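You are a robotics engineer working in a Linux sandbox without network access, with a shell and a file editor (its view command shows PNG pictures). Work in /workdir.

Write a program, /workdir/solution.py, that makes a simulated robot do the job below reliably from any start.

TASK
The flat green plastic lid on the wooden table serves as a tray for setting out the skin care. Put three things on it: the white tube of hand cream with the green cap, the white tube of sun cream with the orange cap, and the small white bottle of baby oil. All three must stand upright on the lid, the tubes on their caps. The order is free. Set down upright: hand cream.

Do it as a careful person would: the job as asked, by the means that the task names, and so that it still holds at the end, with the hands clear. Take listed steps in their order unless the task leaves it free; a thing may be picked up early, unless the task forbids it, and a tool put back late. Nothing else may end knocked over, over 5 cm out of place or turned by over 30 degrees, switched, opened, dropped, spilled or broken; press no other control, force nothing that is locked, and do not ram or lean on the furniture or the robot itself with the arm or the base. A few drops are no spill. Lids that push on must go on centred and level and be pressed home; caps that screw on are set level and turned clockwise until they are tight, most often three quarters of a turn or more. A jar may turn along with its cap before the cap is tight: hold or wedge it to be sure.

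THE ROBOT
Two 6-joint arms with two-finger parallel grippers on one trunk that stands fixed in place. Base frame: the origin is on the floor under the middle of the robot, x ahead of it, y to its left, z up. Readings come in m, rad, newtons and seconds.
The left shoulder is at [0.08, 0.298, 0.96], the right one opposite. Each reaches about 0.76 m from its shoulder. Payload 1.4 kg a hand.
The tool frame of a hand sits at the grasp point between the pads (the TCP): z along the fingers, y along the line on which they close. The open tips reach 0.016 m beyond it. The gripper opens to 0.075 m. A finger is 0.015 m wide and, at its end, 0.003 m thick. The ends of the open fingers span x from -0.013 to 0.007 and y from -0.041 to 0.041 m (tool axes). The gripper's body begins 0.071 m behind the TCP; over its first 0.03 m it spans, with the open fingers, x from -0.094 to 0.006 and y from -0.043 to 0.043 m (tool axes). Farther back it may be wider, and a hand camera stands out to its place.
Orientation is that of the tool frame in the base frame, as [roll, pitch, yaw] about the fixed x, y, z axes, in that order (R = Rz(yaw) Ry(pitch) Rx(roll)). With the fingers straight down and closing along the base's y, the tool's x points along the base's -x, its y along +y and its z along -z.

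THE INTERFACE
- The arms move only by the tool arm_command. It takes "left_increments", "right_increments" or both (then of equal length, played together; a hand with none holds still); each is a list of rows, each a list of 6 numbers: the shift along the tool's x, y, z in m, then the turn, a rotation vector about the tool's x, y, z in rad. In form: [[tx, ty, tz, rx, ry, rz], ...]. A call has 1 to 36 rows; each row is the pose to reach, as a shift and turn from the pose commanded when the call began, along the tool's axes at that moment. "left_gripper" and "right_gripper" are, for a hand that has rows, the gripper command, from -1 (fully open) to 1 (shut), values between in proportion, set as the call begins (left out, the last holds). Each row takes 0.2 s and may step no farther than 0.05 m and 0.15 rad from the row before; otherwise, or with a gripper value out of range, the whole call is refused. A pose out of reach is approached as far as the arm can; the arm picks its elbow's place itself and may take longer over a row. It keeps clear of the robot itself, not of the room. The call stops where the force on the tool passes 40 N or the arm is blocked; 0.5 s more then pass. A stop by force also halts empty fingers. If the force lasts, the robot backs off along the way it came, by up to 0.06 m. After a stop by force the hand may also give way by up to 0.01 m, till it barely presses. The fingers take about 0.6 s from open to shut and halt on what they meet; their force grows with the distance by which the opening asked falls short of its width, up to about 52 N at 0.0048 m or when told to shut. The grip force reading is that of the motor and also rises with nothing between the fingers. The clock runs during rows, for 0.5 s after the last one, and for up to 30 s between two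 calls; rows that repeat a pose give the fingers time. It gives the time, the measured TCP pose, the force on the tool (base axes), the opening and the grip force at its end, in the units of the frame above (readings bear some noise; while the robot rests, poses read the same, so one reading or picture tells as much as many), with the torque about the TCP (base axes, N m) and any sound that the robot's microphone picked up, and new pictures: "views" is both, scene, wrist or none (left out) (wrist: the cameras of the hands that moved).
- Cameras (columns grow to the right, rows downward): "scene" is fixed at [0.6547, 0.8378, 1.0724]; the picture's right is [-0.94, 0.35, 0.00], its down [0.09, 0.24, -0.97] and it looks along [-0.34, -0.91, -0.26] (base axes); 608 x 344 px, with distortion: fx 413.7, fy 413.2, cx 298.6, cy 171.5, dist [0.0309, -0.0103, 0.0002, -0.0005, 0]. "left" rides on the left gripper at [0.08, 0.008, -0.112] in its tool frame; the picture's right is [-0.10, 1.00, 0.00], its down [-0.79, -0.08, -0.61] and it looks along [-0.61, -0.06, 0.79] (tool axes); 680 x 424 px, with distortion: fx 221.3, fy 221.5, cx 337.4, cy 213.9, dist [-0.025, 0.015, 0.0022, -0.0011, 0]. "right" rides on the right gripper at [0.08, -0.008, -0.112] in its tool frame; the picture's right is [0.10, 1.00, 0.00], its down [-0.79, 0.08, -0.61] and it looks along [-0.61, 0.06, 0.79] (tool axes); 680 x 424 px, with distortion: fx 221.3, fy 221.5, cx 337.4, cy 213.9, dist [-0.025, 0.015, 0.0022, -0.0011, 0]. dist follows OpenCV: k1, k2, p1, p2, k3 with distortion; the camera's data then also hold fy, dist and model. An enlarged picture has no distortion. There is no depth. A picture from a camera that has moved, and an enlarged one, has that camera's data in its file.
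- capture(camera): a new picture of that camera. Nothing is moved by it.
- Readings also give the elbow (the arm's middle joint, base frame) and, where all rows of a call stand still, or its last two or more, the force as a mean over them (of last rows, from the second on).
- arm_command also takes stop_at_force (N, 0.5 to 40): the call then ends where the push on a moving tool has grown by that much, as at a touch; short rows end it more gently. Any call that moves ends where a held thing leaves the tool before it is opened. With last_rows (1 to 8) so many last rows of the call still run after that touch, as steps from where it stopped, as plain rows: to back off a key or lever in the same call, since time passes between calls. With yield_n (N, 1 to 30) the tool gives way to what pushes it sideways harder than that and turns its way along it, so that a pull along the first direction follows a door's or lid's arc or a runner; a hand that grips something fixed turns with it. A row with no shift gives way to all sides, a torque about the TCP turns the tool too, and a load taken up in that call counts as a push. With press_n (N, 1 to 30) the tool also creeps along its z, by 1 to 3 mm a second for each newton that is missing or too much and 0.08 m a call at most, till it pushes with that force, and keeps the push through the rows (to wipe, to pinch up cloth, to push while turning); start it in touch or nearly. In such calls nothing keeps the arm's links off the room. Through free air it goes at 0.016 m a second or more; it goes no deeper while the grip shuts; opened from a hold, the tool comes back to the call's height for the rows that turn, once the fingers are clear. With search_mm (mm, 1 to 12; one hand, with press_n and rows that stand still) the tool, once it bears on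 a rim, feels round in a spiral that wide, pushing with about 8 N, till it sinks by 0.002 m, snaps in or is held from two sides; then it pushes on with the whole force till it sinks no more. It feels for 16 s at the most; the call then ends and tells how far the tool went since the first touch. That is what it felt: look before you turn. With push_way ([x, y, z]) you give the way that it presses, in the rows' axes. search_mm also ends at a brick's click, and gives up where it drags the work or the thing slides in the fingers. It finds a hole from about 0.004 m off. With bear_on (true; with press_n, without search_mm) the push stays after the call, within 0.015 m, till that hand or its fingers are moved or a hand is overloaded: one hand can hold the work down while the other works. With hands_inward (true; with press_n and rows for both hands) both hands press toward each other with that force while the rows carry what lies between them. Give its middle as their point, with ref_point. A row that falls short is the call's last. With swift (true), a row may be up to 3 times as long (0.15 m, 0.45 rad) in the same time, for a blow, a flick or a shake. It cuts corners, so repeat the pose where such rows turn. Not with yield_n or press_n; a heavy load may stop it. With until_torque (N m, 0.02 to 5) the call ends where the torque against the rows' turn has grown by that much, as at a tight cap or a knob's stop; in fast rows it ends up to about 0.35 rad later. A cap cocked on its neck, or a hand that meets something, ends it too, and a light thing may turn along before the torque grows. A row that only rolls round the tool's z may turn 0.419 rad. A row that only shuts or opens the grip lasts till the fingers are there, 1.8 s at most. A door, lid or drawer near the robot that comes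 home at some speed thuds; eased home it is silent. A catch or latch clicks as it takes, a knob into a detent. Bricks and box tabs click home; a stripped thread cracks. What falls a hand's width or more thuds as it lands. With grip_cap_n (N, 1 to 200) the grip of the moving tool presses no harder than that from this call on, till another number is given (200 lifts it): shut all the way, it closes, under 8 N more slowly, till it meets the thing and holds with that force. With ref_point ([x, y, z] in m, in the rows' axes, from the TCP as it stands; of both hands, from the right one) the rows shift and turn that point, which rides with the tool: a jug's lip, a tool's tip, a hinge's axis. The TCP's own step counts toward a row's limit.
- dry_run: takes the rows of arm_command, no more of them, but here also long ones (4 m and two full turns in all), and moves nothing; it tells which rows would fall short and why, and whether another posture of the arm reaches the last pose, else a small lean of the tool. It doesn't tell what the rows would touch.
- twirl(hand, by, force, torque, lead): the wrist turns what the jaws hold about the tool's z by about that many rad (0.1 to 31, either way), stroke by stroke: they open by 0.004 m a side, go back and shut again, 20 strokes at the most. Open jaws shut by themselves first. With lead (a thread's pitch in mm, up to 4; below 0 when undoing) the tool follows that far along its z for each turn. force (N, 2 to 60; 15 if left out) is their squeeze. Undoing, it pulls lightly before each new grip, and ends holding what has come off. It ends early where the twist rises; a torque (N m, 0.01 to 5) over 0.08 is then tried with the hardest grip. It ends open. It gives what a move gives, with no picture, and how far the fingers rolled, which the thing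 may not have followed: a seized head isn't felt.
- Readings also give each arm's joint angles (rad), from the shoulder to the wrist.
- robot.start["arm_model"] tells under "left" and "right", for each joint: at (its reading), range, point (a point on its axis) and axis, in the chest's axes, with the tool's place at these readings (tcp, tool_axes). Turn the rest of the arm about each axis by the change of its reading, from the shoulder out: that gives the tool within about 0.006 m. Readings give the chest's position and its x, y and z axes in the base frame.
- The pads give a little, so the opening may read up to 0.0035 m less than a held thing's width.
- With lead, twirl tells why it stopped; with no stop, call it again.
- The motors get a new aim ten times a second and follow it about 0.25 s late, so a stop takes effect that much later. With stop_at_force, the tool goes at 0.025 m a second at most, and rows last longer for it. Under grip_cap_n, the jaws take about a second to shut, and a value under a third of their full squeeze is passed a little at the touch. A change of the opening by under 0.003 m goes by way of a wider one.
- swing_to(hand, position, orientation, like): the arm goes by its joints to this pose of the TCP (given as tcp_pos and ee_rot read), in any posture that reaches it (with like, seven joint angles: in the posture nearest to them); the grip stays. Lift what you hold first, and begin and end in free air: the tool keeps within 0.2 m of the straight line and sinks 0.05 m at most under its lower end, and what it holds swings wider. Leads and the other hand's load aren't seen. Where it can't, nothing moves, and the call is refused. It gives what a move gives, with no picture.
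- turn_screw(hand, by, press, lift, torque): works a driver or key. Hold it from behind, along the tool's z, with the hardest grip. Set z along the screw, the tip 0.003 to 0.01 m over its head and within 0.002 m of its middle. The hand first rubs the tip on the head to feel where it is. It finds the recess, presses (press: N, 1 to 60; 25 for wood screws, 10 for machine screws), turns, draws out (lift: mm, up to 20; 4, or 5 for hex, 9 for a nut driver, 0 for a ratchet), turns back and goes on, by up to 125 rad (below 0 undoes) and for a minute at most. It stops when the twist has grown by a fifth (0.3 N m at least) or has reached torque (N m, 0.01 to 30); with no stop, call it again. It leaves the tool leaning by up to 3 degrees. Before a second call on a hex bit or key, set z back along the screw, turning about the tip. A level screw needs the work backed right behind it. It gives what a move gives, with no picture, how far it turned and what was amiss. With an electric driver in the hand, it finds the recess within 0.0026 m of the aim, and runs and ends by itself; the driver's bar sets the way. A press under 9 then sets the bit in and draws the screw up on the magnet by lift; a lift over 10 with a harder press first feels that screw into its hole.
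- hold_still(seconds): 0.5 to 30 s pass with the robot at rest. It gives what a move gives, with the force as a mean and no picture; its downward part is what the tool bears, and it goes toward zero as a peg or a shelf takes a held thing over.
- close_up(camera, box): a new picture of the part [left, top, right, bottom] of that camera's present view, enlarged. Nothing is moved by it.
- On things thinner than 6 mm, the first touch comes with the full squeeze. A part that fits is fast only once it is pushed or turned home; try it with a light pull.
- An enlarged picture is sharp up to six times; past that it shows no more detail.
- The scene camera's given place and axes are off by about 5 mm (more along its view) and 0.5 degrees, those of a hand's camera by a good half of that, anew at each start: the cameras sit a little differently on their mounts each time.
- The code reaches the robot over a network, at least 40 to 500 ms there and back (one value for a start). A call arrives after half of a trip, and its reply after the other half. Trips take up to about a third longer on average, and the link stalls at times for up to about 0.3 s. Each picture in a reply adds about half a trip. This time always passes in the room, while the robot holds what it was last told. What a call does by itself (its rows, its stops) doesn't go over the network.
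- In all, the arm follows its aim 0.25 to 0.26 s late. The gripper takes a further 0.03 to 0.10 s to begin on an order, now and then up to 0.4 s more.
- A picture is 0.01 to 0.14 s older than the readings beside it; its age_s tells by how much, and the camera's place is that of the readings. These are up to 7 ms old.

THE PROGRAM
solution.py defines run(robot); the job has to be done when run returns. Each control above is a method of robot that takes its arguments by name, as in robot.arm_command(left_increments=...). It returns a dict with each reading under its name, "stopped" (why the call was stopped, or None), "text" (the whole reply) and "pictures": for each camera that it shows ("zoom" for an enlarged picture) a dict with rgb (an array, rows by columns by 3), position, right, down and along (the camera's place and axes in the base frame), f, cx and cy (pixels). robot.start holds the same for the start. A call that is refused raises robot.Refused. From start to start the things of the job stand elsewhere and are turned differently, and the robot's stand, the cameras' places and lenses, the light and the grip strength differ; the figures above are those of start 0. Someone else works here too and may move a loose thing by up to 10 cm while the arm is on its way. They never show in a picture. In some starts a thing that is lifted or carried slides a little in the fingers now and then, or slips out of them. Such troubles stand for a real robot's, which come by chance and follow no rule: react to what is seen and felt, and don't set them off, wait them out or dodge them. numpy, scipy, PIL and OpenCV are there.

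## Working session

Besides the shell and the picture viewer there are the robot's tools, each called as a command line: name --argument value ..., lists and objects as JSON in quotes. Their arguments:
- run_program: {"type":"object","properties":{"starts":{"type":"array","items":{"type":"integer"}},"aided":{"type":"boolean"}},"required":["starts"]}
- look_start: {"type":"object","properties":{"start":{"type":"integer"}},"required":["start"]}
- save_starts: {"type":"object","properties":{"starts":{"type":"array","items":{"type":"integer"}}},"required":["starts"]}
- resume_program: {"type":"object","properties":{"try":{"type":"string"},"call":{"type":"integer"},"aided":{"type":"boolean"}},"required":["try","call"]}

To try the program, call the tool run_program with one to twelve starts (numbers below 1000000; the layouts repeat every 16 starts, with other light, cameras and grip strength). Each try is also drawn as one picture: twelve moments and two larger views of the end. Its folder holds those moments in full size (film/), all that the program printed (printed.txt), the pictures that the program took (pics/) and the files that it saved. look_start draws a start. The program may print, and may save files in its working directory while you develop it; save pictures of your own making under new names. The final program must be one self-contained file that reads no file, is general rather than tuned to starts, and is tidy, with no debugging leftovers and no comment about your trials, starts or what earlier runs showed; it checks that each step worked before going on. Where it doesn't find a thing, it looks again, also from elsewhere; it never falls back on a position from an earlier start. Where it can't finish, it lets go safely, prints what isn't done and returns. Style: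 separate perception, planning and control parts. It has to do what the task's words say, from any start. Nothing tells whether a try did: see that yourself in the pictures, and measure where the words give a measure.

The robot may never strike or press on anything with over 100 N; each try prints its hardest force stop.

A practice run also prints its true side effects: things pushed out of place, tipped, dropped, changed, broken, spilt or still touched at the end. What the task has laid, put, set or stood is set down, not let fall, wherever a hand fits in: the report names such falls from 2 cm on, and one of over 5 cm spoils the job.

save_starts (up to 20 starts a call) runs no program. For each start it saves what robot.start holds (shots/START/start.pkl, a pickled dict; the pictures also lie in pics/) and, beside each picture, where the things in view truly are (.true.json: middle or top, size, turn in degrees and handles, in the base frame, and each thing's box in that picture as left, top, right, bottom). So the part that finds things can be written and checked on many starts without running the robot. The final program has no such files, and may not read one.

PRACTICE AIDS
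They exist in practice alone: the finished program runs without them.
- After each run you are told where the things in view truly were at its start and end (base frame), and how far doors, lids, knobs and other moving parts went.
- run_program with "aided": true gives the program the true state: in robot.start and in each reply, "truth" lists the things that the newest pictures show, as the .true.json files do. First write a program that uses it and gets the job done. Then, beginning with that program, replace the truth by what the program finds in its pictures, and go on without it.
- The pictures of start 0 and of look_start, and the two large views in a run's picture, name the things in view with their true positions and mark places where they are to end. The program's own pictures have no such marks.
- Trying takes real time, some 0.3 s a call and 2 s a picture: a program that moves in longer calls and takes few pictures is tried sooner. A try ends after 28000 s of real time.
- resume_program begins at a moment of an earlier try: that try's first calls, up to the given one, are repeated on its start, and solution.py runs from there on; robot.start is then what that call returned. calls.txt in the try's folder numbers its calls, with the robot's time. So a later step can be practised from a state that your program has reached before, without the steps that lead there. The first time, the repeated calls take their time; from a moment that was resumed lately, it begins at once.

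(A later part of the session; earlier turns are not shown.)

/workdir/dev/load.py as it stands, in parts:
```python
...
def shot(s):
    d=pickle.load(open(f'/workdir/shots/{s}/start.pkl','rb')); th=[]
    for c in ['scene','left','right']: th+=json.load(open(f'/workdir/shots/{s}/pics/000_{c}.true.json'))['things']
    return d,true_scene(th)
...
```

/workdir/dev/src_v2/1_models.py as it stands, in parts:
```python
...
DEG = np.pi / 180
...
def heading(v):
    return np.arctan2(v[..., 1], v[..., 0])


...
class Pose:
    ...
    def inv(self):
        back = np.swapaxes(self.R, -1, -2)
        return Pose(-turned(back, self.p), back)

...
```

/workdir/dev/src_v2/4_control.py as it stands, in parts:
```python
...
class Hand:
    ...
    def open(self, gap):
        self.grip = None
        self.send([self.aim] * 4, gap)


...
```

```bash
cd /workdir && cat src/4_control.py; cat dev/dbg.py; cat dev/topple.py; cat dev/lie0.py
```

```text
# ======================================================================================
# Control
# ======================================================================================

JOINT_LAG = np.array([3, 11, 10, 7, 6, 5]) / 1000   # by which friction holds each joint short of its aim
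GRIP_N = 25
BRISK, STEADY, GENTLE = 0.18, 0.1, 0.045            # speeds of the hand
HOP = 0.035                                         # a held thing is carried so far between checks of the grip
LOOKOUT_SHIFTS = ([0, 0, 0], [0.08, 0, -0.04], [-0.02, 0.14, -0.02], [0.04, -0.14, -0.02])


class Setback(Exception):
    """A step hasn't worked out. The job goes on from a fresh look."""


class Hand:
    """Moves one hand to true poses, making up for soft joints, and keeps track of where it is."""

    def __init__(self, robot, side):
        self.robot, self.side, self.arm = robot, side, Arm(robot.start, side)
        self.note(robot.start)
        self.aim = self.reading                             # as last commanded
        self.bias, self.ways = np.zeros(6), np.zeros(6)     # of the aim from the reading; last ways of the joints
        self.doubt = 1.0                                    # about the arm's error, from 0 to 1
        self.grip = None                                    # the opening in which a thing is held
        view = View(robot.start["pictures"][side])
        self.given_mount = self.reading.inv() @ view.pose
        self.finger_offsets = [finger_offset(view, self.reading, self.gap)]

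    def note(self, reply):
        axes = Rotation.from_euler("xyz", reply[f"{self.side}_ee_rot"]).as_matrix()
        self.reading, self.gap = Pose(reply[f"{self.side}_tcp_pos"], axes), reply[f"{self.side}_finger_gap"]

    @property
    def pose(self):
        return self.reading @ self.arm.error

    @property
    def mount(self):
        return Pose([0, -np.median(self.finger_offsets), 0]) @ self.given_mount

    def view(self):
        """A new picture from the hand's camera, placed where that is believed to be."""
        view = View(self.robot.capture(camera=self.side)["pictures"][self.side])
        self.reading = view.pose @ self.given_mount.inv()
        if self.gap > 0.058 and self.pose.p[2] > FREE_Z:
            self.finger_offsets.append(finger_offset(view, self.reading, self.gap))
        view.pose = self.pose @ self.mount
        return view

    def correct(self, view, anchored):
        """Takes over the camera's fitted pose."""
        self.arm.error = self.reading.inv() @ view.pose @ self.mount.inv()
        self.doubt = 0.25 if anchored else max(0.25, 0.7 * self.doubt)

    def rows_to(self, aims):
        steps = (self.aim.inv() @ aim for aim in aims)
        return [step.p.tolist() + turn_of(step.R).tolist() for step in steps]

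    def can_follow(self, path):
        rows = self.rows_to([pose @ self.arm.error.inv() for pose in path])
        return "fall short" not in self.robot.dry_run(**{f"{self.side}_increments": rows})["text"]

    def send(self, aims, gap=None, **options):
        if gap is not None:
            options[f"{self.side}_gripper"] = float(1 - 2 * gap / FULL_GAP)
        try:
            reply = self.robot.arm_command(**{f"{self.side}_increments": self.rows_to(aims)}, **options)
        except self.robot.Refused as refusal:
            raise Setback(f"the {self.side} hand's move was refused: {refusal}") from refusal
        before = self.reading
        self.note(reply)
        step = self.reading.minus(before)
        self.doubt = min(max(self.doubt, 0.75), self.doubt + 1.5 * np.linalg.norm(step * [1, 1, 1, 0.2, 0.2, 0.2]))
        self.aim = aims[-1]
        slid = self.grip is not None and abs(self.gap - self.grip) > 0.004
        self.grip = self.gap if slid else self.grip
        if reply["stopped"] or "out of reach" in reply["text"]:
            self.aim, self.bias, self.ways = self.reading, np.zeros(6), np.zeros(6)
            raise Setback(f"the {self.side} hand fell short: {reply['stopped'] or 'out of reach'}")
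        if slid:
            raise Setback(f"what the {self.side} hand holds has slid in its fingers")

    def go(self, target, speed, gap=None, free=True):
        """Moves straight to a true pose, starting and ending softly. A free move teaches the bias."""
        wanted = target @ self.arm.error.inv()
        joints, earlier = self.arm.solve(stacked([wanted, wanted.nudged(0.3 * self.reading.minus(wanted))]))[0]
        self.ways = np.where(np.abs(joints - earlier) > 0.001, np.sign(joints - earlier), self.ways)
        lead = self.arm.tool_at(joints + JOINT_LAG * self.ways).minus(self.arm.tool_at(joints))
        step = wanted.nudged(lead + self.bias).minus(self.aim)
        length = max(np.linalg.norm(step[:3]), np.linalg.norm(step[3:]) * max(0.15, speed / 0.48))
        shares = np.linspace(0, 1, int(length / speed / 0.2) + 3)[1:]
        shares = shares * shares * (3 - 2 * shares)
        calls = np.arange(len(shares)) // 36 if self.grip is None else np.ceil(shares * np.ceil(length / HOP))
        origin = self.aim
        for call in np.unique(calls):
            self.send([origin.nudged(step * share) for share in shares[calls == call]], gap)
        if free:
            limit = spread(0.015, 0.02, 3 * DEG, 3 * DEG)
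            self.bias = np.clip(self.bias + 0.5 * wanted.minus(self.reading), -limit, limit)

    def settle(self, target, speed, tolerance=0.003):
        """The same, and then again till the readings agree."""
        for _ in range(3):
            self.go(target, speed)
            if np.linalg.norm(self.pose.minus(target) * [1, 1, 1, 0.1, 0.1, 0.1]) < tolerance:
                break

    def travel(self, target, gap=None):
        """Goes up clear of the things, if it isn't yet, and on to a pose up there."""
        if raised(self.pose).p[2] > self.pose.p[2] + 0.012:
            self.go(raised(self.pose), STEADY)
        self.go(target, BRISK, gap)

    def shut(self):
        self.send([self.aim] * 6, 0.0, grip_cap_n=GRIP_N)
        self.grip = self.gap

    def open(self, gap):
        self.grip = None
        self.send([self.aim] * 4, gap)


class Job:
    def __init__(self, robot):
        self.robot, self.scene = robot, Scene()
        self.hands = [Hand(robot, side) for side in ("left", "right")]
        self.scene_camera = None
        self.failures = []      # arms with the poses in which a grasp has failed

    # ---- looking

    def look(self, hand, grasp=None):
        """Updates the scene and the hand's pose from its camera, and the grasp of a held thing. Gives what is seen."""
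        view = hand.view()
        view.add_hand(hand.pose, hand.gap)
        if grasp:
            held = find_held(view, grasp.thing, hand.pose, grasp.hold)
            if held.quality < STILL_THERE or hand.gap < 0.003:
                raise Setback(f"the {grasp.thing.name} isn't seen in the hand")
            grasp.hold = held.pose.inv() @ hand.pose
            view.cover = view.with_body(view.cover, held.pose @ grasp.thing.coarse_rings, 0.0)
        seen = observe(view, self.scene, hand.doubt * spread(0.012, 0.012, 2.7 * DEG, 2.7 * DEG))
        hand.correct(view, TRAY in seen)
        return seen

    def look_at(self, hand, thing):
        """The same for a thing right before the hand, which has to show."""
        if thing not in self.look(hand):
            self.scene.forget(thing)
            raise Setback(f"the {thing.name} isn't seen where it should be")

    def look_from_side(self, picture=None):
        view = View(picture or self.robot.capture(camera="scene")["pictures"]["scene"])
        doubt = 1.0 if self.scene_camera is None else 0.25
        view.pose = self.scene_camera or view.pose
        for hand in self.hands:
            view.add_hand(hand.pose, hand.gap)
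        seen = observe(view, self.scene, doubt * spread(0.006, 0.005, 0.5 * DEG, 0.5 * DEG))
        if TRAY in seen:
            self.scene_camera = self.scene_camera or view.pose
        return seen

    def survey(self):
        """Looks over the table with both hands, and from further places till all three things have been seen."""
        missing = set(THINGS)
        for shift in LOOKOUT_SHIFTS:
            for hand in self.hands:
                self.make_way_for(hand)
                middle = np.array([0.55, 0.05, TABLE_Z]) if self.scene.tray is None else self.scene.tray.p - [0.1, 0, 0]
                hand.travel(lookout(hand.arm, middle + [0, 2 * shift[1], 0], shift), FULL_GAP)
                missing -= set(self.look(hand))
            if missing:
                missing -= set(self.look_from_side())
            if not missing and len(self.scene.poses) == len(THINGS):
                break
        for thing in missing:
            self.scene.forget(thing)

    def check_in_place(self, grasp, planned, tolerance):
        """The thing's pose, if it is still about as planned and the way to it is free."""
        pose = self.scene.poses.get(grasp.thing)
        if pose is not None:
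            twist = wrap(heading(pose.R[:, 0]) - heading(planned.R[:, 0]), np.pi) * grasp.thing.is_tube
            pose = Pose(pose.p, turn(UP * twist) @ planned.R)
            if np.linalg.norm(pose.p - planned.p) < tolerance and abs(twist) < 15 * DEG:
                poses = swept(grasp.path(pose))
                if room(self.scene.others(grasp.thing), poses, hand_balls(grasp.gap)) > LEAST_ROOM / 2:
                    return pose
        raise Setback(f"the {grasp.thing.name} or its neighbours aren't as they were")

    # ---- steps

    def hand_of(self, arm):
        return next(hand for hand in self.hands if hand.arm is arm)

    def park(self, hand):
        if np.linalg.norm(hand.pose.p - parking(hand.arm).p) > 0.04:
            hand.travel(parking(hand.arm))

    def make_way_for(self, hand):
        self.park(next(other for other in self.hands if other is not hand))

    def reach_for(self, hand, grasp):
        """Brings the open fingers round the thing, looking again at every stage. Gives the thing's pose."""
        pose = self.scene.poses[grasp.thing]
        self.make_way_for(hand)
        if not hand.can_follow(grasp.path(pose)[::-1]):
            raise Setback(f"the {hand.side} hand can't reach the {grasp.thing.name} this way")
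        hand.travel(grasp.path(pose)[2], grasp.gap)
        self.look_at(hand, grasp.thing)
        pose = self.check_in_place(grasp, pose, 0.025)
        try:
            hand.go(grasp.path(pose)[1], STEADY)
            self.look_at(hand, grasp.thing)
            for _ in range(3):
                pose = self.check_in_place(grasp, pose, 0.015)
                hand.settle(grasp.path(pose)[0], GENTLE)
                self.look_at(hand, grasp.thing)
                pose = self.check_in_place(grasp, pose, 0.015)
                if (np.abs((pose @ grasp.hold).inv() @ hand.pose.p) < [0.005, 0.0025, 0.005]).all():
                    break
        except Setback:
            self.withdraw(hand, grasp.path(pose))
            raise
        return pose

    def withdraw(self, hand, path):
        for pose in path[1:]:
            if pose.p[2] > hand.pose.p[2] + 0.005:
                hand.go(pose, STEADY)

    def take(self, hand, grasp, pose):
        grasp.hold = gripped(pose, hand.pose, grasp.thing)
        self.scene.held = grasp.thing
        self.scene.forget(grasp.thing)
        hand.shut()
        if hand.gap < 0.008:
            raise Setback(f"the fingers missed the {grasp.thing.name}")
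        self.lift(hand, grasp)

    def lift(self, hand, grasp):
        pose = hand.pose @ grasp.hold.inv()
        if pose.p[2] < CARRY_Z - 0.008:
            hand.settle(standing(pose.p, heading(pose.R[:, 0]), CARRY_Z) @ grasp.hold, GENTLE, 0.006)

    def carry(self, hand, grasp, options):
        """Takes the held thing to above the best free one of options(its pose). Gives that spot."""
        for _ in range(4):
            self.look(hand, grasp)
            pose = hand.pose @ grasp.hold.inv()
            costs, spots = options(pose)
            _, spot = plan_spot(self.scene, grasp, (costs + 0.5 * ramp(way_to(spots, pose), 0.01, 0.04), spots))
            if spot is None:
                break
            if way_to(spot, pose) < 0.025:
                return spot
            _, path = plan_carry(self.scene, grasp, pose, spot)
            if path is None:
                break
            self.lift(hand, grasp)
            for corner in path[1:]:
                hand.go(corner, GENTLE)
        raise Setback(f"no way to a free spot for the {grasp.thing.name}")

    def set_down(self, hand, grasp, spot):
        """Lowers the held thing upright until the spot bears it."""
        for _ in range(3):
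            hand.settle(spot.shifted(0.008 * UP) @ grasp.hold, GENTLE)
            self.look(hand, grasp)
            pose = hand.pose @ grasp.hold.inv()
            spot = standing(spot.p, heading(pose.R[:, 0]), spot.p[2])
            if pose.lean < 3 * DEG and pose.p[2] < spot.p[2] + 0.014:
                break
        self.touch_down(hand, grasp)

    def put_aside(self, hand, grasp):
        """Sets down close by what is still in the fingers after a setback, or at the worst right where it is."""
        for _ in range(3):
            if hand.gap > 0.003:
                with suppress(Setback):
                    self.set_down(hand, grasp, self.carry(hand, grasp, partial(footing_options, self.scene, grasp)))
                    return
        if hand.gap > 0.003:
            self.touch_down(hand, grasp)

    def touch_down(self, hand, grasp):
        rest = self.scene.at_rest(hand.pose @ grasp.hold.inv())
        for depth in np.arange(0.006, 0.03, 0.005):
            target = rest.shifted(-depth * UP) @ grasp.hold
            hand.go(target, GENTLE / 2, free=False)
            if hand.pose.p[2] > target.p[2] + 0.004:
                break

    def let_go(self, hand, grasp):
        """Opens the fingers, backs away, and looks whether the thing stands."""
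        pose = self.scene.at_rest(hand.pose @ grasp.hold.inv())
        grasp.hold = pose.inv() @ hand.pose
        grasp.way_out = plan_exit(self.scene, grasp, pose)[1] or grasp.way_out
        hand.open(grasp.gap)
        self.scene.held, self.scene.poses[grasp.thing] = None, pose
        path = grasp.path(pose)
        hand.go(path[1], GENTLE)
        try:
            self.look_at(hand, grasp.thing)
        finally:
            self.withdraw(hand, path)

    def move_to_tray(self, grasp):
        hand, slot = self.hand_of(grasp.arm), slot_of(self.scene, grasp.thing)
        self.failures.append((grasp.arm, self.scene.poses[grasp.thing] @ grasp.hold))
        pose = self.reach_for(hand, grasp)
        try:
            self.take(hand, grasp, pose)
            self.set_down(hand, grasp, self.carry(hand, grasp, lambda _: spot_options(self.scene, grasp, slot)))
        except Setback:
            self.put_aside(hand, grasp)
            raise
        finally:
            self.let_go(hand, grasp)
        self.failures.pop()

    # ---- the whole

    def left_to_do(self):
        return [thing for thing in THINGS if not self.scene.stands_on_tray(thing)]

    def next_grasp(self):
        things = [thing for thing in self.left_to_do() if thing in self.scene.poses]
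        return plan_grasp(self.scene, things, {hand.arm: hand.pose for hand in self.hands}, self.failures)

    def run(self):
        """Moves one thing after another. It ends when a survey shows nothing more that can be done."""
        self.look_from_side(self.robot.start["pictures"]["scene"])
        surveyed = False
        for attempt in range(24):
            try:
                all_known = attempt > 0 and len(self.scene.poses) == len(THINGS)
                grasp = self.next_grasp() if surveyed or all_known else None
                if grasp:
                    surveyed = False
                    self.move_to_tray(grasp)
                elif surveyed:
                    break
                else:
                    self.survey()
                    surveyed = True
            except Setback as setback:
                print(f"Trying again: {setback}.")
        for hand in self.hands:
            self.park(hand)


def run(robot):
    job = Job(robot)
    job.run()
    for thing in job.left_to_do():
        print(f"Not done: the {thing.name} doesn't stand on the tray.")


# ---------------------------------------------------------------- DEV ONLY
import pickle, time, copy, traceback
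_N={'hand cream':'hand cream tube','sun cream':'sun cream tube','baby oil':'baby oil bottle'}
class _Tap:
    def __init__(s,r):
        s.r=r; s.start=r.start; s.Refused=r.Refused; s.n=0; s.t=0; s.truth={}; s.pic=None; s.log=[]; s.note(r.start)
    def note(s,rep):
        s.t=rep.get('t',s.t)
        for t in rep.get('truth') or []:
            o=s.truth.get(t['name'])
            if o and t['name']!='lid' and (np.linalg.norm(np.subtract(o['centre'],t['centre']))>0.004) and t['name']!=_N.get(getattr(_G.get('job') and _G['job'].scene.held,'name',None)): _log('   TRUTH moved',t['name'],o['centre'],'->',t['centre'],t['yaw'],t['tilt'])
            s.truth[t['name']]=t
        for k,p in (rep.get('pictures') or {}).items(): s.pic=(s.n,k,{a:b for a,b in p.items() if a!='rgb'})
        s.log.append({k:v for k,v in rep.items() if k!='pictures'})
    def __getattr__(s,k):
        def f(**kw):
            s.n+=1
            rep=getattr(s.r,k)(**kw); s.note(rep)
            if rep.get('stopped') or (k=='arm_command' and 'out of reach' in rep['text']) or (k=='dry_run' and 'fall short' in rep['text']): _log('   !!',k,rep.get('stopped'),[l for l in rep['text'].split('\n') if 'reach' in l or 'short' in l])
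            if 'sound' in rep.get('text','') or 'heard' in rep.get('text',''): _log('   SOUND',[l for l in rep['text'].split('\n') if 'sound' in l or 'heard' in l])
            return rep
        return f
_G={'looks':[]}
_f=open('log.txt','w')
def _log(*a):
    tap=_G.get('tap'); _f.write((f'{tap.n:3d} {tap.t:6.1f} ' if tap else '')+' '.join(map(str,a))+'\n'); _f.flush()
_K6=np.r_[[1000]*3,[57.3]*3]
def _v(a,n=0): return '['+' '.join(f'{x:.{n}f}' for x in a)+']'
def _wrap(owner,name,after=None,before=None):
    old=owner[name] if isinstance(owner,dict) else getattr(owner,name)
    def new(*a,**k):
        if before: before(*a,**k)
        out=old(*a,**k)
        if after: after(out,*a,**k)
        return out
    if isinstance(owner,dict): owner[name]=new
    else: setattr(owner,name,new)
def _draw(view,items):
    im=np.clip(view.rgb[:,:,::-1],0,255).astype(np.uint8).copy()
    for shape,pose in items:
        P,uv,n=outline(view,shape,pose)
        if len(P)<2: continue
        off,q=find_edges(view,uv,n,1.5,shape is TRAY)
        for a,c,d in zip(uv,off,q):
            if np.abs(a).max()<3000: cv2.circle(im,(int(round(a[0])),int(round(a[1]))),1,(0,0,255) if abs(c)<1.5 and d>0.3 else (255,0,0),-1)
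    return im
def _pp(p): return None if p is None else (p.p,p.R)
def _obs_before(view,scene,cs):
    tap=_G['tap']
    if tap.n==0: tap.pic=(0,'scene',{a:b for a,b in tap.start['pictures']['scene'].items() if a!='rgb'})
    pass; _G['q']={}; _G['p0']=view.pose
    _G['looks'].append(dict(pic=tap.pic,cam=_pp(view.pose),spread=cs,tray=_pp(scene.tray),poses={t.name:_pp(p) for t,p in scene.poses.items()},grain={t.name:g for t,g in scene.grain.items()},held=getattr(scene.held,'name',None),hold=_G.get('hold'),hands={h.side:(_pp(h.pose),h.gap) for h in _G['job'].hands},truth=copy.deepcopy(tap.truth)))
def _obs_after(out,view,scene,cs):
    tap=_G['tap']; line=f'look {tap.pic[1]} tray={int(TRAY in out)} d{_v(view.pose.minus(_G["p0"])*_K6)}'
    tt=tap.truth.get('green box lid'); al=Pose()
    if tt and scene.tray is not None: al=standing(tt['centre'],wrap((tt['yaw']+90)*DEG-heading(scene.tray.R[:,0]),np.pi)+heading(scene.tray.R[:,0]))@scene.tray.inv()
    for th in THINGS:
        if th in _G['q'] and (_G['q'][th][0].seen>0.3 or _G['q'][th][1].quality):
            a,b=_G['q'][th]; line+=f' | {th.name[:4]} {a.quality:.2f}/{a.seen:.1f}'+(f'/{b.quality:.2f}' if b.quality else '')
            t=tap.truth.get(_N[th.name])
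            if th not in out: line+=' ?'
            if th not in scene.poses: line+=' -'
            elif t:
                p=al@scene.poses[th]; line+=f' e{_v(((p@[0,0,th.height/2])-t["centre"])[:2]*1000)}'+(f'{wrap(heading(p.R[:,0])/DEG-t["yaw"],180):.0f}' if th.is_tube else '')
    items=[(t.shape,p) for t,p in scene.poses.items()]+([(TRAY,scene.tray)] if scene.tray is not None else [])
    if _G.get('held'):
        th,s=_G.pop('held'); p=view.pose@_G['p0'].inv()@s.pose; items.append((th.shape,p)); t=tap.truth.get(_N[th.name])
        hold=s.pose.inv()@_G['hand']
        line+=f' || held q{s.quality:.2f} z{(p.p[2]-TABLE_Z)*1000:.0f} lean{p.lean/DEG:.1f} hold{_v(hold.p*1000)} t{180-hold.lean/DEG:.0f}'+(f' TRUE z{(t["centre"][2]-th.height/2-TABLE_Z)*1000:.0f} tilt{t["tilt"]}' if t else '')
    _log(line)
    im=_draw(view,items); cv2.putText(im,f'{tap.n}',(5,20),0,0.7,(0,255,255),2); cv2.imwrite(f'fit{tap.n:03d}.jpg',im,[1,88])
def _go_after(out,h,target,speed,*a,**k): _log(f'  go {h.side[0]} {_v(target.p*1000)} az{wrap(azimuth_of(target))/DEG:.0f} t{180-target.lean/DEG:.0f} miss{_v(h.pose.minus(target)*_K6,1)} bias{_v(h.bias[:3]*1000)} gap{h.gap*1000:.1f}')
_wrap(globals(),'observe',_obs_after,_obs_before)
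_wrap(globals(),'find_thing',lambda out,view,scene,thing,*a,**k:_G['q'].__setitem__(thing,out))
_wrap(globals(),'find_held',lambda out,view,thing,hand,hold,*a:(_G.update(held=(thing,out),hand=hand,hold=_pp(hold)), out.quality<STILL_THERE and _log('   held quality',out.quality)))
_wrap(Hand,'go',_go_after)
_wrap(Hand,'shut',lambda out,h:_log(f'  shut -> {h.gap}'))
for _n in ('survey','reach_for','take','carry','set_down','put_aside','let_go'):
    if hasattr(Job,_n): _wrap(Job,_n,before=lambda *a,_n=_n,**k:_log('==',_n,*[g.thing.name+' '+g.arm.side+f' out{g.way_out} gap{g.gap}' for g in a if isinstance(g,Grasp) and _n=='reach_for']))
_wrap(Job,'__init__',lambda out,j,r:(_G.update(job=j),_log('finger offsets',[h.finger_offsets for h in j.hands])))
_wrap(Setback,'__init__',before=lambda s,*a:_log('SETBACK',*a))
_run=run
def run(robot):
    _G['tap']=tap=_Tap(robot); t0=time.process_time()
    try: _run(tap)
    finally:
        _log('END cpu',time.process_time()-t0,[np.round(np.array(h.finger_offsets)*1000,1).tolist() for h in _G['job'].hands])
        pickle.dump(dict(looks=_G['looks'],log=tap.log),open('looks.pkl','wb'))


# ---------------------------------------------------------------- DEV ONLY: first knock one thing over near the tray's edge
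ONLY_LOOK=False
def _topple(job):
    rng=np.random.default_rng(int(abs(job.robot.start['pictures']['scene']['f']*1000+job.robot.start['pictures']['left']['cx']*77))); S=job.scene
    job.look_from_side(job.robot.start['pictures']['scene']); job.survey()
    for _ in range(rng.choice([0,0,1,2])):
        try: job.move_to_tray(job.next_grasp())
        except Setback: pass
    g=job.next_grasp() if rng.random()<0.4 else plan_grasp(S,[rng.choice(job.left_to_do())],{h.arm:h.pose for h in job.hands},[])
    g=g or job.next_grasp(); hand=job.hand_of(g.arm); th=g.thing; slot=slot_of(S,th)
    want=-0.1215+rng.choice([-0.05,-0.035,0.02,0.035,0.05])
    def options(pose):
        y,a=grid((0.12,0.02),(40*DEG,20*DEG)).T; P=S.tray@np.c_[np.full(len(y),want),y,0*y]
        spots=standing(P,g.arm.bearing(P)+a-azimuth_of(g.hold),S.floor(P)); return 12*np.abs(y-slot)+a**2+g.arm.strain(spots@g.hold),spots
    pose=job.reach_for(hand,g)
    try: job.take(hand,g,pose); job.set_down(hand,g,job.carry(hand,g,options))
    except Setback: job.put_aside(hand,g)
    try: job.let_go(hand,g)
    except Setback: return
    p=S.poses[th].p
    for k in range(200):
        d=level_way(rng.uniform(-np.pi,np.pi)); R=tool_axes(hand.arm.bearing(p),30*DEG)
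        a,b=Pose(p+0.112*UP-0.055*d,R),Pose(p+0.112*UP+0.035*d,R)
        fall=np.linspace(p,p+0.15*d,6)+0.02*UP
        if room(S.others(th),swept([raised(a),a,b,raised(b)]),hand_balls(0.0))>0.01 and room([(th,S.poses[th])],swept([raised(a),a]),hand_balls(0.0))>0.004 and np.isfinite(hand.arm.strain(swept([a,b]))).all() and room(S.others(th),Pose(),(fall,0.03))>0.005 and (S.tray.inv()@fall[-1])[0]>-0.235: break
    _log('PUSH',th.name,'heading',heading(d)/DEG,'from',want)
    hand.travel(raised(a),0.0); hand.go(a,STEADY); hand.go(b,GENTLE); hand.go(raised(b),STEADY); S.forget(th)
    _log('TOPPLED',_G['tap'].truth[_N[th.name]])
_job_run=Job.run
def _run2(job):
    _topple(job); job.failures.clear()
    if ONLY_LOOK: job.survey(); _log('FINAL',_G['tap'].truth); return
    _job_run(job)
Job.run=_run2
exec(open('/workdir/dev/load.py').read())
d,S=shot(1); arms=[Arm(d,h) for h in ('left','right')]
print(np.round(arms[0].limits,2))
H=np.arange(0,360,15)*DEG
def feas(x,y,z,tilts,betas,skews,flips,up=False):
    c=combinations(H,np.array(tilts)*DEG,np.array(betas)*DEG,np.array(skews)*DEG,flips); h,t,b,s,f=c.T
    R=turn(level_way(h+s)*b[:,None])@tool_axes(h+s+f*np.pi,t); p=np.tile([x,y,z],(len(c),1)); ok=np.zeros(len(c),bool)
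    for a in arms:
        g=np.isfinite(a.strain(Pose(p,R)))&np.isfinite(a.strain(Pose(p+0.09*UP,R)))
        if up:
            for k,zz in ((0.5,0.08),(1,0.09)): g&=np.isfinite(a.strain(Pose(p+zz*UP,tool_axes(h+s,t+k*np.pi/2))))
        ok|=g
    return ok.reshape(len(H),-1).any(1)
for y in (-0.15,0.0,0.12,0.25,0.35):
    for x in (0.32,0.38,0.44,0.5,0.56,0.62,0.68):
        z=TABLE_Z+0.03
        D=feas(x,y,z,[-35,-25],[0],[0],[0],True); D2=feas(x,y,z,[-35,-25],[-15,0,15],[0],[0],True)
        A=feas(x,y,z,range(-30,51,10),[0],[0],[0,1]); B=feas(x,y,z,range(-30,51,10),[-15,0,15],[0],[0,1]); C=feas(x,y,z,range(-30,51,10),[-15,0,15],[-25,0,25],[0,1])
        print(f'{x:.2f} {y:5.2f} ',''.join('D' if D[i] else 'd' if D2[i] else 'A' if A[i] else 'b' if B[i] else 's' if C[i] else '.' for i in range(len(H))))
    print()
```

```bash
cd /workdir && cat dev/load.py dev/looks.py dev/bench.py dev/t3.py dev/fs.py dev/sheet.py; ls runs | tail -30; grep -h "TOPPLED\|FINAL" runs/012*/log.txt | cut -c1-700
```

```text
import glob, pickle, json, sys, time
for _f in sorted(glob.glob('/workdir/src/*.py')): exec(compile(open(_f).read(),_f,'exec'))
sys.path.insert(0,'/workdir/dev')
from sheet import sheet
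np.set_printoptions(precision=1,suppress=True,linewidth=200)
K6=np.r_[[1000]*3,[57.3]*3]
NAMES={'hand cream':'hand cream tube','sun cream':'sun cream tube','baby oil':'baby oil bottle'}
def true_scene(things):
    d={t['name']:t for t in things}; S=Scene()
    if 'green box lid' in d: t=d['green box lid']; S.tray=standing(t['centre'],(t['yaw']+90)*DEG)
    for th in THINGS:
        t=d.get(NAMES[th.name])
        if t: S.poses[th]=standing(t['centre'],t['yaw']*DEG,t['foot_top_z'][0])
    return S
def shot(s):
    d=pickle.load(open(f'/workdir/shots/{s}/start.pkl','rb')); th=[]
    for c in ['scene','left','right']: th+=json.load(open(f'/workdir/shots/{s}/pics/000_{c}.true.json'))['things']
    return d,true_scene(th)
def rd(r,h): return Pose(r[h+'_tcp_pos'],Rotation.from_euler('xyz',r[h+'_ee_rot']).as_matrix())
def overlay(view,items,k=1,hid=True):
    im=cv2.resize(np.clip(view.rgb[:,:,::-1],0,255).astype(np.uint8),None,fx=k,fy=k,interpolation=cv2.INTER_CUBIC)
    if hid:
        cs,_=cv2.findContours(cv2.resize((view.cover<FAR).astype(np.uint8),None,fx=k,fy=k,interpolation=cv2.INTER_NEAREST),cv2.RETR_LIST,cv2.CHAIN_APPROX_NONE); cv2.drawContours(im,cs,-1,(255,255,0),1)
    for shape,pose in items:
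        if pose is None: continue
        P,uv,n=outline(view,shape,pose)
        if len(P)<2: continue
        off,q=find_edges(view,uv,n,1.5,shape is TRAY)
        for a,c,d in zip(uv,off,q):
            if np.abs(a).max()<3000: cv2.circle(im,tuple(int(round((v+0.5)*k-0.5)) for v in a),1,(0,0,255) if abs(c)<1.5 and d>0.3 else (255,0,0),-1)
    return im
exec(open('/workdir/dev/load.py').read())
import os
def P(x): return None if x is None else Pose(*x)
BY={t.name:t for t in THINGS}
def load_run(run):
    D=pickle.load(open(f'{run}/looks.pkl','rb')); files=sorted(glob.glob(f'{run}/pics/*.png'))
    cams={}
    for f in files:
        j=json.load(open(f[:-4]+'.json')); cams.setdefault(f.split('_')[-1][:-4],[]).append((f,j))
    used=set(); out=[]
    for L in D['looks']:
        n,cam,meta=L['pic']
        if n==0 and cam!='scene': continue
        c=[(f,j) for f,j in cams[cam] if f not in used and (n==0)==('/000_' in f)]
        pos=lambda j:j.get('position') or j.get('pos') or j['camera']['position']
        c=[x for x in c if np.linalg.norm(np.subtract(pos(x[1]),meta['position']))<2e-4] or c
        L['file']=c[0][0]; used.add(L['file']); L['n']=n; L['run']=run; out.append(L)
    return out
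def view_of(L,hands=True):
    pic=dict(L['pic'][2]); pic['rgb']=cv2.imread(L['file'])[:,:,::-1]
    v=View(pic); v.pose=P(L['cam'])
    if hands:
        for side,(p,gap) in L['hands'].items():
            if L['pic'][1] in (side,'scene'): v.add_hand(P(p),gap)
    return v
def scene_of(L):
    S=Scene(P(L['tray']),{BY[k]:P(p) for k,p in L['poses'].items()}); S.grain={BY[k]:g for k,g in L['grain'].items()}; S.held=BY.get(L['held']); return S
def truth_of(L):
    """true poses in the program's frame"""
    T=true_scene(L['truth'].values()); tr=P(L['tray'])
    if tr is None: return T
    T.tray=standing(T.tray.p,heading(tr.R[:,0])+wrap(heading(T.tray.R[:,0])-heading(tr.R[:,0]),np.pi))
    al=tr@T.tray.inv()
    return Scene(tr,{t:al@p for t,p in T.poses.items() if t.name!=L['held'] and L['truth'][NAMES[t.name]]['tilt']<2})
# bench.py 'runs/009*' [mode]: replay observe() on logged looks; priors: truth perturbed (mode p), unknown (mode u), as logged (mode l)
exec(open('/workdir/dev/looks.py').read())
from multiprocessing import Pool
cv2.setNumThreads(1)
mode=sys.argv[2]
def held_cover(v,L):
    if L['held'] and L['hold']:
        hand=P(L['hands'][L['pic'][1]][0]); th=BY[L['held']]
        v.cover=v.with_body(v.cover,hand@P(L['hold']).inv()@th.coarse_rings,0)
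def true_cam(L,T):
    v=view_of(L); held_cover(v,L); e=v.pose
    aim_at_tray(v,T.tray,v.cover_with(T.poses.items()),L['spread'][3])
    B=[Body(TRAY,T.tray,np.full(6,FIXED),v.cover_with(T.poses.items()))]+[Body(t.shape,p,np.full(6,FIXED),v.cover_with(T.others(t))) for t,p in T.poses.items()]
    fit_outlines(v,B,(8,6,4,3,2,1.5),L['spread']*1.5,e)
    return v.pose,{t:b.seen for t,b in zip(T.poses,B[1:])}
def one(L):
    if L['tray'] is None: return []
    T=truth_of(L); cam,seen=true_cam(L,T); rng=np.random.default_rng(L['n'])
    v=view_of(L); held_cover(v,L); S=scene_of(L); S.grain={}
    if mode=='p':
        for t,p in T.poses.items(): S.poses[t]=standing(p.p+np.r_[rng.normal(0,.005,2),0],heading(p.R[:,0])+rng.normal(0,.25)*t.is_tube,p.p[2])
    if mode=='u': S.poses={}
    if mode=='m':
        t=min(T.poses,key=lambda t:v.grain(T.poses[t])); S.poses.update(T.poses); a=rng.uniform(0,6.3); S.poses[t]=T.poses[t].shifted(level_way(a)*rng.uniform(.03,.1)); S.poses[t]=S.at_rest(S.poses[t])
    Q={}; old=find_thing
    def ft(view,scene,thing,*a):
        Q[thing]=old(view,scene,thing,*a); return Q[thing]
    globals()['find_thing']=ft
    t0=time.time(); got=observe(v,S,L['spread']); dt=time.time()-t0
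    globals()['find_thing']=old
    out=[]
    for t,p in T.poses.items():
        r=dict(run=L['run'][5:],n=L['n'],name=t.name,range=np.linalg.norm(p.p-cam.p),seen=seen[t],got=t in got,kept=t in S.poses,dt=dt,q=(Q[t][0].quality,Q[t][1].quality,Q[t][1].colour))
        if t in got:
            d=(v.pose.inv()@S.poses[t]@[0,0,.085])-(cam.inv()@p@[0,0,.085]); r['err']=np.linalg.norm(d)*1000; r['lat']=d[0]*1000
            r['yaw']=wrap(heading(S.poses[t].R[:,0])-heading(p.R[:,0]),np.pi)/DEG*t.is_tube
        out.append(r)
    return out
if __name__=='__main__':
    Ls=[L for g in sys.argv[1].split(',') for run in sorted(glob.glob(g)) for L in load_run(run)]
    if mode=='u': Ls=[L for L in Ls if L['n']<8]
    if mode=='m': Ls=[L for L in Ls if L['n']>8 and not L['held']][::2]
    with Pool(2) as p: R=[r for rs in p.map(one,Ls,4) for r in rs]
    print('looks',len(Ls),'time',np.mean([r['dt'] for r in R]).round(2),max(r['dt'] for r in R))
    for name in ('cream','oil'):
        for lo,hi in ((0,.24),(.24,.36),(.36,2)):
            X=[r for r in R if name in r['name'] and lo<=r['range']<hi and r['seen']>0.7]; G=[r for r in X if r['got']]
            if G: print(name,lo,hi,'n',len(X),'got',len(G),'err50/90/max',np.percentile([r['err'] for r in G],[50,90,100]),'yaw',np.percentile([abs(r['yaw']) for r in G],[50,90,100]),'q10/50',np.percentile([max(r['q'][:2])*100 for r in X],[0,10,50]))
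    bad=[r for r in R if (r['got'] and (r['err']>(4.5 if r['range']<.24 else 12) or abs(r['yaw'])>(10 if r['range']<.24 else 30))) or (not r['got'] and r['seen']>0.85) or (not r['kept'] and mode=='p')]
    for r in bad[:25]: print(' ',r['run'],r['n'],r['name'],f"r{r['range']:.2f} seen{r['seen']:.2f} got{int(r['got'])}{int(r['kept'])} err{r.get('err',0):.0f} yaw{r.get('yaw',0):.0f} q",np.round(np.array(r['q'])*100))
    print('bad',len(bad))
exec(open('/workdir/dev/load.py').read())
np.set_printoptions(precision=3)
for s in map(int,sys.argv[1:]):
    d,S=shot(s); arms={Arm(d,h):rd(d,h) for h in ('left','right')}
    todo=list(S.poses); line=f'{s:2d}'; t0=time.time()
    while todo:
        g=plan_grasp(S,todo,arms,[])
        if g is None: line+=' NONE'; break
        p=S.poses[g.thing]; c,spot=plan_spot(S,g,spot_options(S,g,slot_of(S,g.thing))); cc,path=plan_carry(S,g,p,spot)
        H=p@g.hold; xy=(S.tray.inv()@spot.p)[:2]*1000
        line+=f' | {g.thing.name[:4]} {g.arm.side[0]} h{g.hold.p[2]*1000:.0f} t{180-H.lean/DEG:.0f} az{wrap(azimuth_of(H))/DEG:4.0f} sk{wrap(azimuth_of(g.hold),np.pi)/DEG*g.thing.is_tube:4.0f} {g.way_out[0]:.2f} r{room(S.others(g.thing),swept(g.path(p)),hand_balls(g.gap))*1000:3.0f} {xy[0]:3.0f},{xy[1]:4.0f} c{c:.1f} n{len(path)}'
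        S.poses[g.thing]=spot; todo.remove(g.thing)
    print(line,f'{time.time()-t0:.1f}s',flush=True)
# fs.py RUN cols scale [raw] [crop=x0,y0,x1,y1] n n n  -> dev/z.png
import sys, cv2, glob
sys.path.insert(0,'/workdir/dev')
from sheet import sheet
run,cols,scale=sys.argv[1],int(sys.argv[2]),float(sys.argv[3]); ims=[]; crop=None; raw=False
for a in sys.argv[4:]:
    if a=='raw': raw=True; continue
    if a=='fit': raw=False; continue
    if a.startswith('crop='): crop=list(map(int,a[5:].split(','))); continue
    if a.startswith('runs'): run=a; continue
    for f in (sorted(glob.glob(f'{run}/pics/{int(a):03d}_*.png')) if raw else [f'{run}/fit{int(a):03d}.jpg']):
        im=cv2.imread(f)
        if im is None: print('missing',f); continue
        if crop: im=im[crop[1]:crop[3],crop[0]:crop[2]].copy()
        if scale>1: im=cv2.resize(im,None,fx=scale,fy=scale,interpolation=cv2.INTER_CUBIC)
        if crop or raw: cv2.putText(im,a,(5,20),0,0.7,(0,255,255),2)
        ims.append(im)
sheet(ims,cols,'/workdir/dev/z.png',min(scale,1))
import sys, cv2, numpy as np, glob
def sheet(ims,cols,out,scale=1.0):
    H=max(i.shape[0] for i in ims); W=max(i.shape[1] for i in ims)
    ims=[cv2.copyMakeBorder(i,0,H-i.shape[0],0,W-i.shape[1],0) for i in ims]
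    while len(ims)%cols: ims.append(np.zeros_like(ims[0]))
    M=np.vstack([np.hstack(ims[i:i+cols]) for i in range(0,len(ims),cols)])
    if scale!=1: M=cv2.resize(M,None,fx=scale,fy=scale,interpolation=cv2.INTER_AREA)
    cv2.imwrite(out,M)
if __name__=='__main__':
    run=sys.argv[1]; cols=int(sys.argv[2]); scale=float(sys.argv[3]); ims=[]
    for n in sys.argv[4:]:
        for f in sorted(glob.glob(f'{run}/pics/{n}*.png')):
            im=cv2.imread(f); cv2.putText(im,f.split('/')[-1][:-4],(5,20),0,0.6,(0,0,255),2); ims.append(im)
    sheet(ims,cols,'dev/z.png',scale)
010_start10
010_start11
010_start12
010_start13
010_start14
010_start15
010_start8
010_start9
011_start11
011_start16
011_start17
011_start18
011_start19
011_start20
011_start21
011_start22
011_start23
011_start24
011_start25
011_start8
012_start0
012_start1
012_start10
012_start2
012_start3
012_start4
012_start5
012_start6
012_start7
012_start9
 93  151.5 TOPPLED {'name': 'sun cream tube', 'centre': [0.499, 0.127, 0.778], 'size': [0.062, 0.04, 0.14], 'yaw': -12.0, 'tilt': 99, 'foot_top_z': [0.747, 0.809]}
120  205.6 FINAL {'hand cream tube': {'name': 'hand cream tube', 'centre': [0.598, 0.123, 0.835], 'size': [0.062, 0.04, 0.14], 'yaw': -19.0, 'tilt': 0, 'foot_top_z': [0.765, 0.905]}, 'green box lid': {'name': 'green box lid', 'centre': [0.6, 0.228, 0.759], 'size': [0.339, 0.243, 0.013], 'yaw': -90.0, 'tilt': 0, 'foot_top_z': [0.752, 0.765]}, 'sun cream tube': {'name': 'sun cream tube', 'centre': [0.499, 0.127, 0.778], 'size': [0.062, 0.04, 0.14], 'yaw': -12.0, 'tilt': 99, 'foot_top_z': [0.747, 0.809]}, 'baby oil bottle': {'name': 'baby oil bottle', 'centre': [0.598, 0.334, 0.832], 'size': [0.048, 0.048, 0.133], 'yaw': 160.0, 'tilt': 0, 'foot_top_z': [0.765, 0.898]}, 'lid': {'name': 'lid', 'c
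 41   69.5 TOPPLED {'name': 'sun cream tube', 'centre': [0.573, 0.133, 0.835], 'size': [0.062, 0.04, 0.14], 'yaw': -173.0, 'tilt': 0, 'foot_top_z': [0.765, 0.905]}
 46   78.7 FINAL {'hand cream tube': {'name': 'hand cream tube', 'centre': [0.539, -0.168, 0.822], 'size': [0.062, 0.04, 0.14], 'yaw': 155.0, 'tilt': 0, 'foot_top_z': [0.752, 0.892]}, 'green box lid': {'name': 'green box lid', 'centre': [0.65, 0.133, 0.759], 'size': [0.339, 0.243, 0.013], 'yaw': -90.0, 'tilt': 0, 'foot_top_z': [0.752, 0.765]}, 'sun cream tube': {'name': 'sun cream tube', 'centre': [0.573, 0.133, 0.835], 'size': [0.062, 0.04, 0.14], 'yaw': -173.0, 'tilt': 0, 'foot_top_z': [0.765, 0.905]}, 'baby oil bottle': {'name': 'baby oil bottle', 'centre': [0.388, 0.264, 0.818], 'size': [0.048, 0.048, 0.133], 'yaw': -134.0, 'tilt': 0, 'foot_top_z': [0.752, 0.885]}, 'lid': {'name': 'lid',
 37   77.4 TOPPLED {'name': 'baby oil bottle', 'centre': [0.471, 0.275, 0.776], 'size': [0.048, 0.048, 0.133], 'yaw': -170.0, 'tilt': 90, 'foot_top_z': [0.752, 0.8]}
 64  133.7 FINAL {'hand cream tube': {'name': 'hand cream tube', 'centre': [0.424, -0.137, 0.822], 'size': [0.062, 0.04, 0.14], 'yaw': -15.0, 'tilt': 0, 'foot_top_z': [0.752, 0.892]}, 'green box lid': {'name': 'green box lid', 'centre': [0.65, 0.113, 0.759], 'size': [0.339, 0.243, 0.013], 'yaw': -90.0, 'tilt': 0, 'foot_top_z': [0.752, 0.765]}, 'sun cream tube': {'name': 'sun cream tube', 'centre': [0.427, 0.083, 0.822], 'size': [0.062, 0.04, 0.14], 'yaw': 50.0, 'tilt': 0, 'foot_top_z': [0.752, 0.892]}, 'baby oil bottle': {'name': 'baby oil bottle', 'centre': [0.471, 0.275, 0.776], 'size': [0.048, 0.048, 0.133], 'yaw': -170.0, 'tilt': 90, 'foot_top_z': [0.752, 0.8]}, 'lid': {'name': 'lid', 'c
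 38   76.9 TOPPLED {'name': 'sun cream tube', 'centre': [0.525, 0.24, 0.835], 'size': [0.062, 0.04, 0.14], 'yaw': -167.0, 'tilt': 0, 'foot_top_z': [0.765, 0.905]}
 43   87.2 FINAL {'hand cream tube': {'name': 'hand cream tube', 'centre': [0.386, -0.015, 0.822], 'size': [0.062, 0.04, 0.14], 'yaw': 66.0, 'tilt': 0, 'foot_top_z': [0.752, 0.892]}, 'green box lid': {'name': 'green box lid', 'centre': [0.6, 0.232, 0.759], 'size': [0.339, 0.243, 0.013], 'yaw': -90.0, 'tilt': 0, 'foot_top_z': [0.752, 0.765]}, 'sun cream tube': {'name': 'sun cream tube', 'centre': [0.525, 0.24, 0.835], 'size': [0.062, 0.04, 0.14], 'yaw': -167.0, 'tilt': 0, 'foot_top_z': [0.765, 0.905]}, 'baby oil bottle': {'name': 'baby oil bottle', 'centre': [0.406, 0.411, 0.818], 'size': [0.048, 0.048, 0.133], 'yaw': -108.0, 'tilt': 0, 'foot_top_z': [0.752, 0.885]}, 'lid': {'name': 'lid', 'c
 35   67.5 TOPPLED {'name': 'sun cream tube', 'centre': [0.474, 0.092, 0.765], 'size': [0.062, 0.04, 0.14], 'yaw': -157.0, 'tilt': 99, 'foot_top_z': [0.733, 0.796]}
 63  123.8 FINAL {'hand cream tube': {'name': 'hand cream tube', 'centre': [0.413, -0.227, 0.822], 'size': [0.062, 0.04, 0.14], 'yaw': 27.0, 'tilt': 0, 'foot_top_z': [0.752, 0.892]}, 'green box lid': {'name': 'green box lid', 'centre': [0.65, -0.023, 0.759], 'size': [0.339, 0.243, 0.013], 'yaw': -90.0, 'tilt': 0, 'foot_top_z': [0.752, 0.765]}, 'sun cream tube': {'name': 'sun cream tube', 'centre': [0.474, 0.092, 0.765], 'size': [0.062, 0.04, 0.14], 'yaw': -157.0, 'tilt': 99, 'foot_top_z': [0.733, 0.796]}, 'baby oil bottle': {'name': 'baby oil bottle', 'centre': [0.406, 0.051, 0.818], 'size': [0.048, 0.048, 0.133], 'yaw': -3.0, 'tilt': 0, 'foot_top_z': [0.752, 0.885]}, 'lid': {'name': 'lid', 
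```

```bash
cd /workdir && cat > /tmp/a.py <<'E'
exec(open('/workdir/dev/load.py').read())
for s in range(16):
    d,S=shot(s)
    print(s,np.round(S.tray.p[:2],3),round(heading(S.tray.R[:,0])/DEG),[np.round((S.tray.inv()@p.p)[:2],3).tolist() for p in S.poses.values()])
E
timeout 100 python3 /tmp/a.py
```

```text
0 [0.6 0.2] 0 [[-0.111, -0.257], [-0.242, -0.123], [-0.254, 0.128]]
1 [0.7 0.1] 0 [[-0.111, -0.301], [-0.191, -0.006], [-0.262, 0.131]]
2 [0.7 0.2] 0 [[-0.061, -0.251], [-0.241, -0.046], [-0.228, 0.086]]
3 [0.7 0.1] 0 [[-0.226, -0.25], [-0.223, -0.03], [-0.196, 0.187]]
4 [0.6 0.1] 0 [[-0.149, -0.214], [-0.211, -0.116], [-0.212, -0.03]]
5 [ 0.7 -0.1] 0 [[-0.26, -0.184], [-0.218, -0.093], [-0.236, 0.092]]
6 [0.6 0.2] 0 [[-0.214, -0.247], [-0.178, -0.096], [-0.194, 0.179]]
7 [0.7 0. ] 0 [[-0.174, -0.168], [-0.22, -0.01], [-0.177, 0.078]]
8 [0.7 0.1] 0 [[-0.208, -0.263], [-0.276, 0.014], [-0.307, 0.095]]
9 [ 0.7 -0. ] 0 [[-0.237, -0.204], [-0.256, -0.041], [-0.244, 0.074]]
10 [0.6 0. ] 0 [[-0.144, -0.28], [-0.187, -0.017], [-0.207, 0.084]]
11 [0.7 0.1] 0 [[-0.151, -0.332], [-0.222, -0.077], [-0.238, 0.005]]
12 [0.7 0.1] 0 [[-0.184, -0.245], [-0.187, -0.068], [-0.202, 0.18]]
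13 [0.7 0.1] 0 [[-0.189, -0.249], [-0.173, -0.112], [-0.192, 0.0]]
14 [0.7 0. ] 0 [[-0.19, -0.167], [-0.207, 0.016], [-0.202, 0.143]]
15 [0.7 0.1] 0 [[-0.19, -0.16], [-0.225, -0.076], [-0.215, 0.097]]
```

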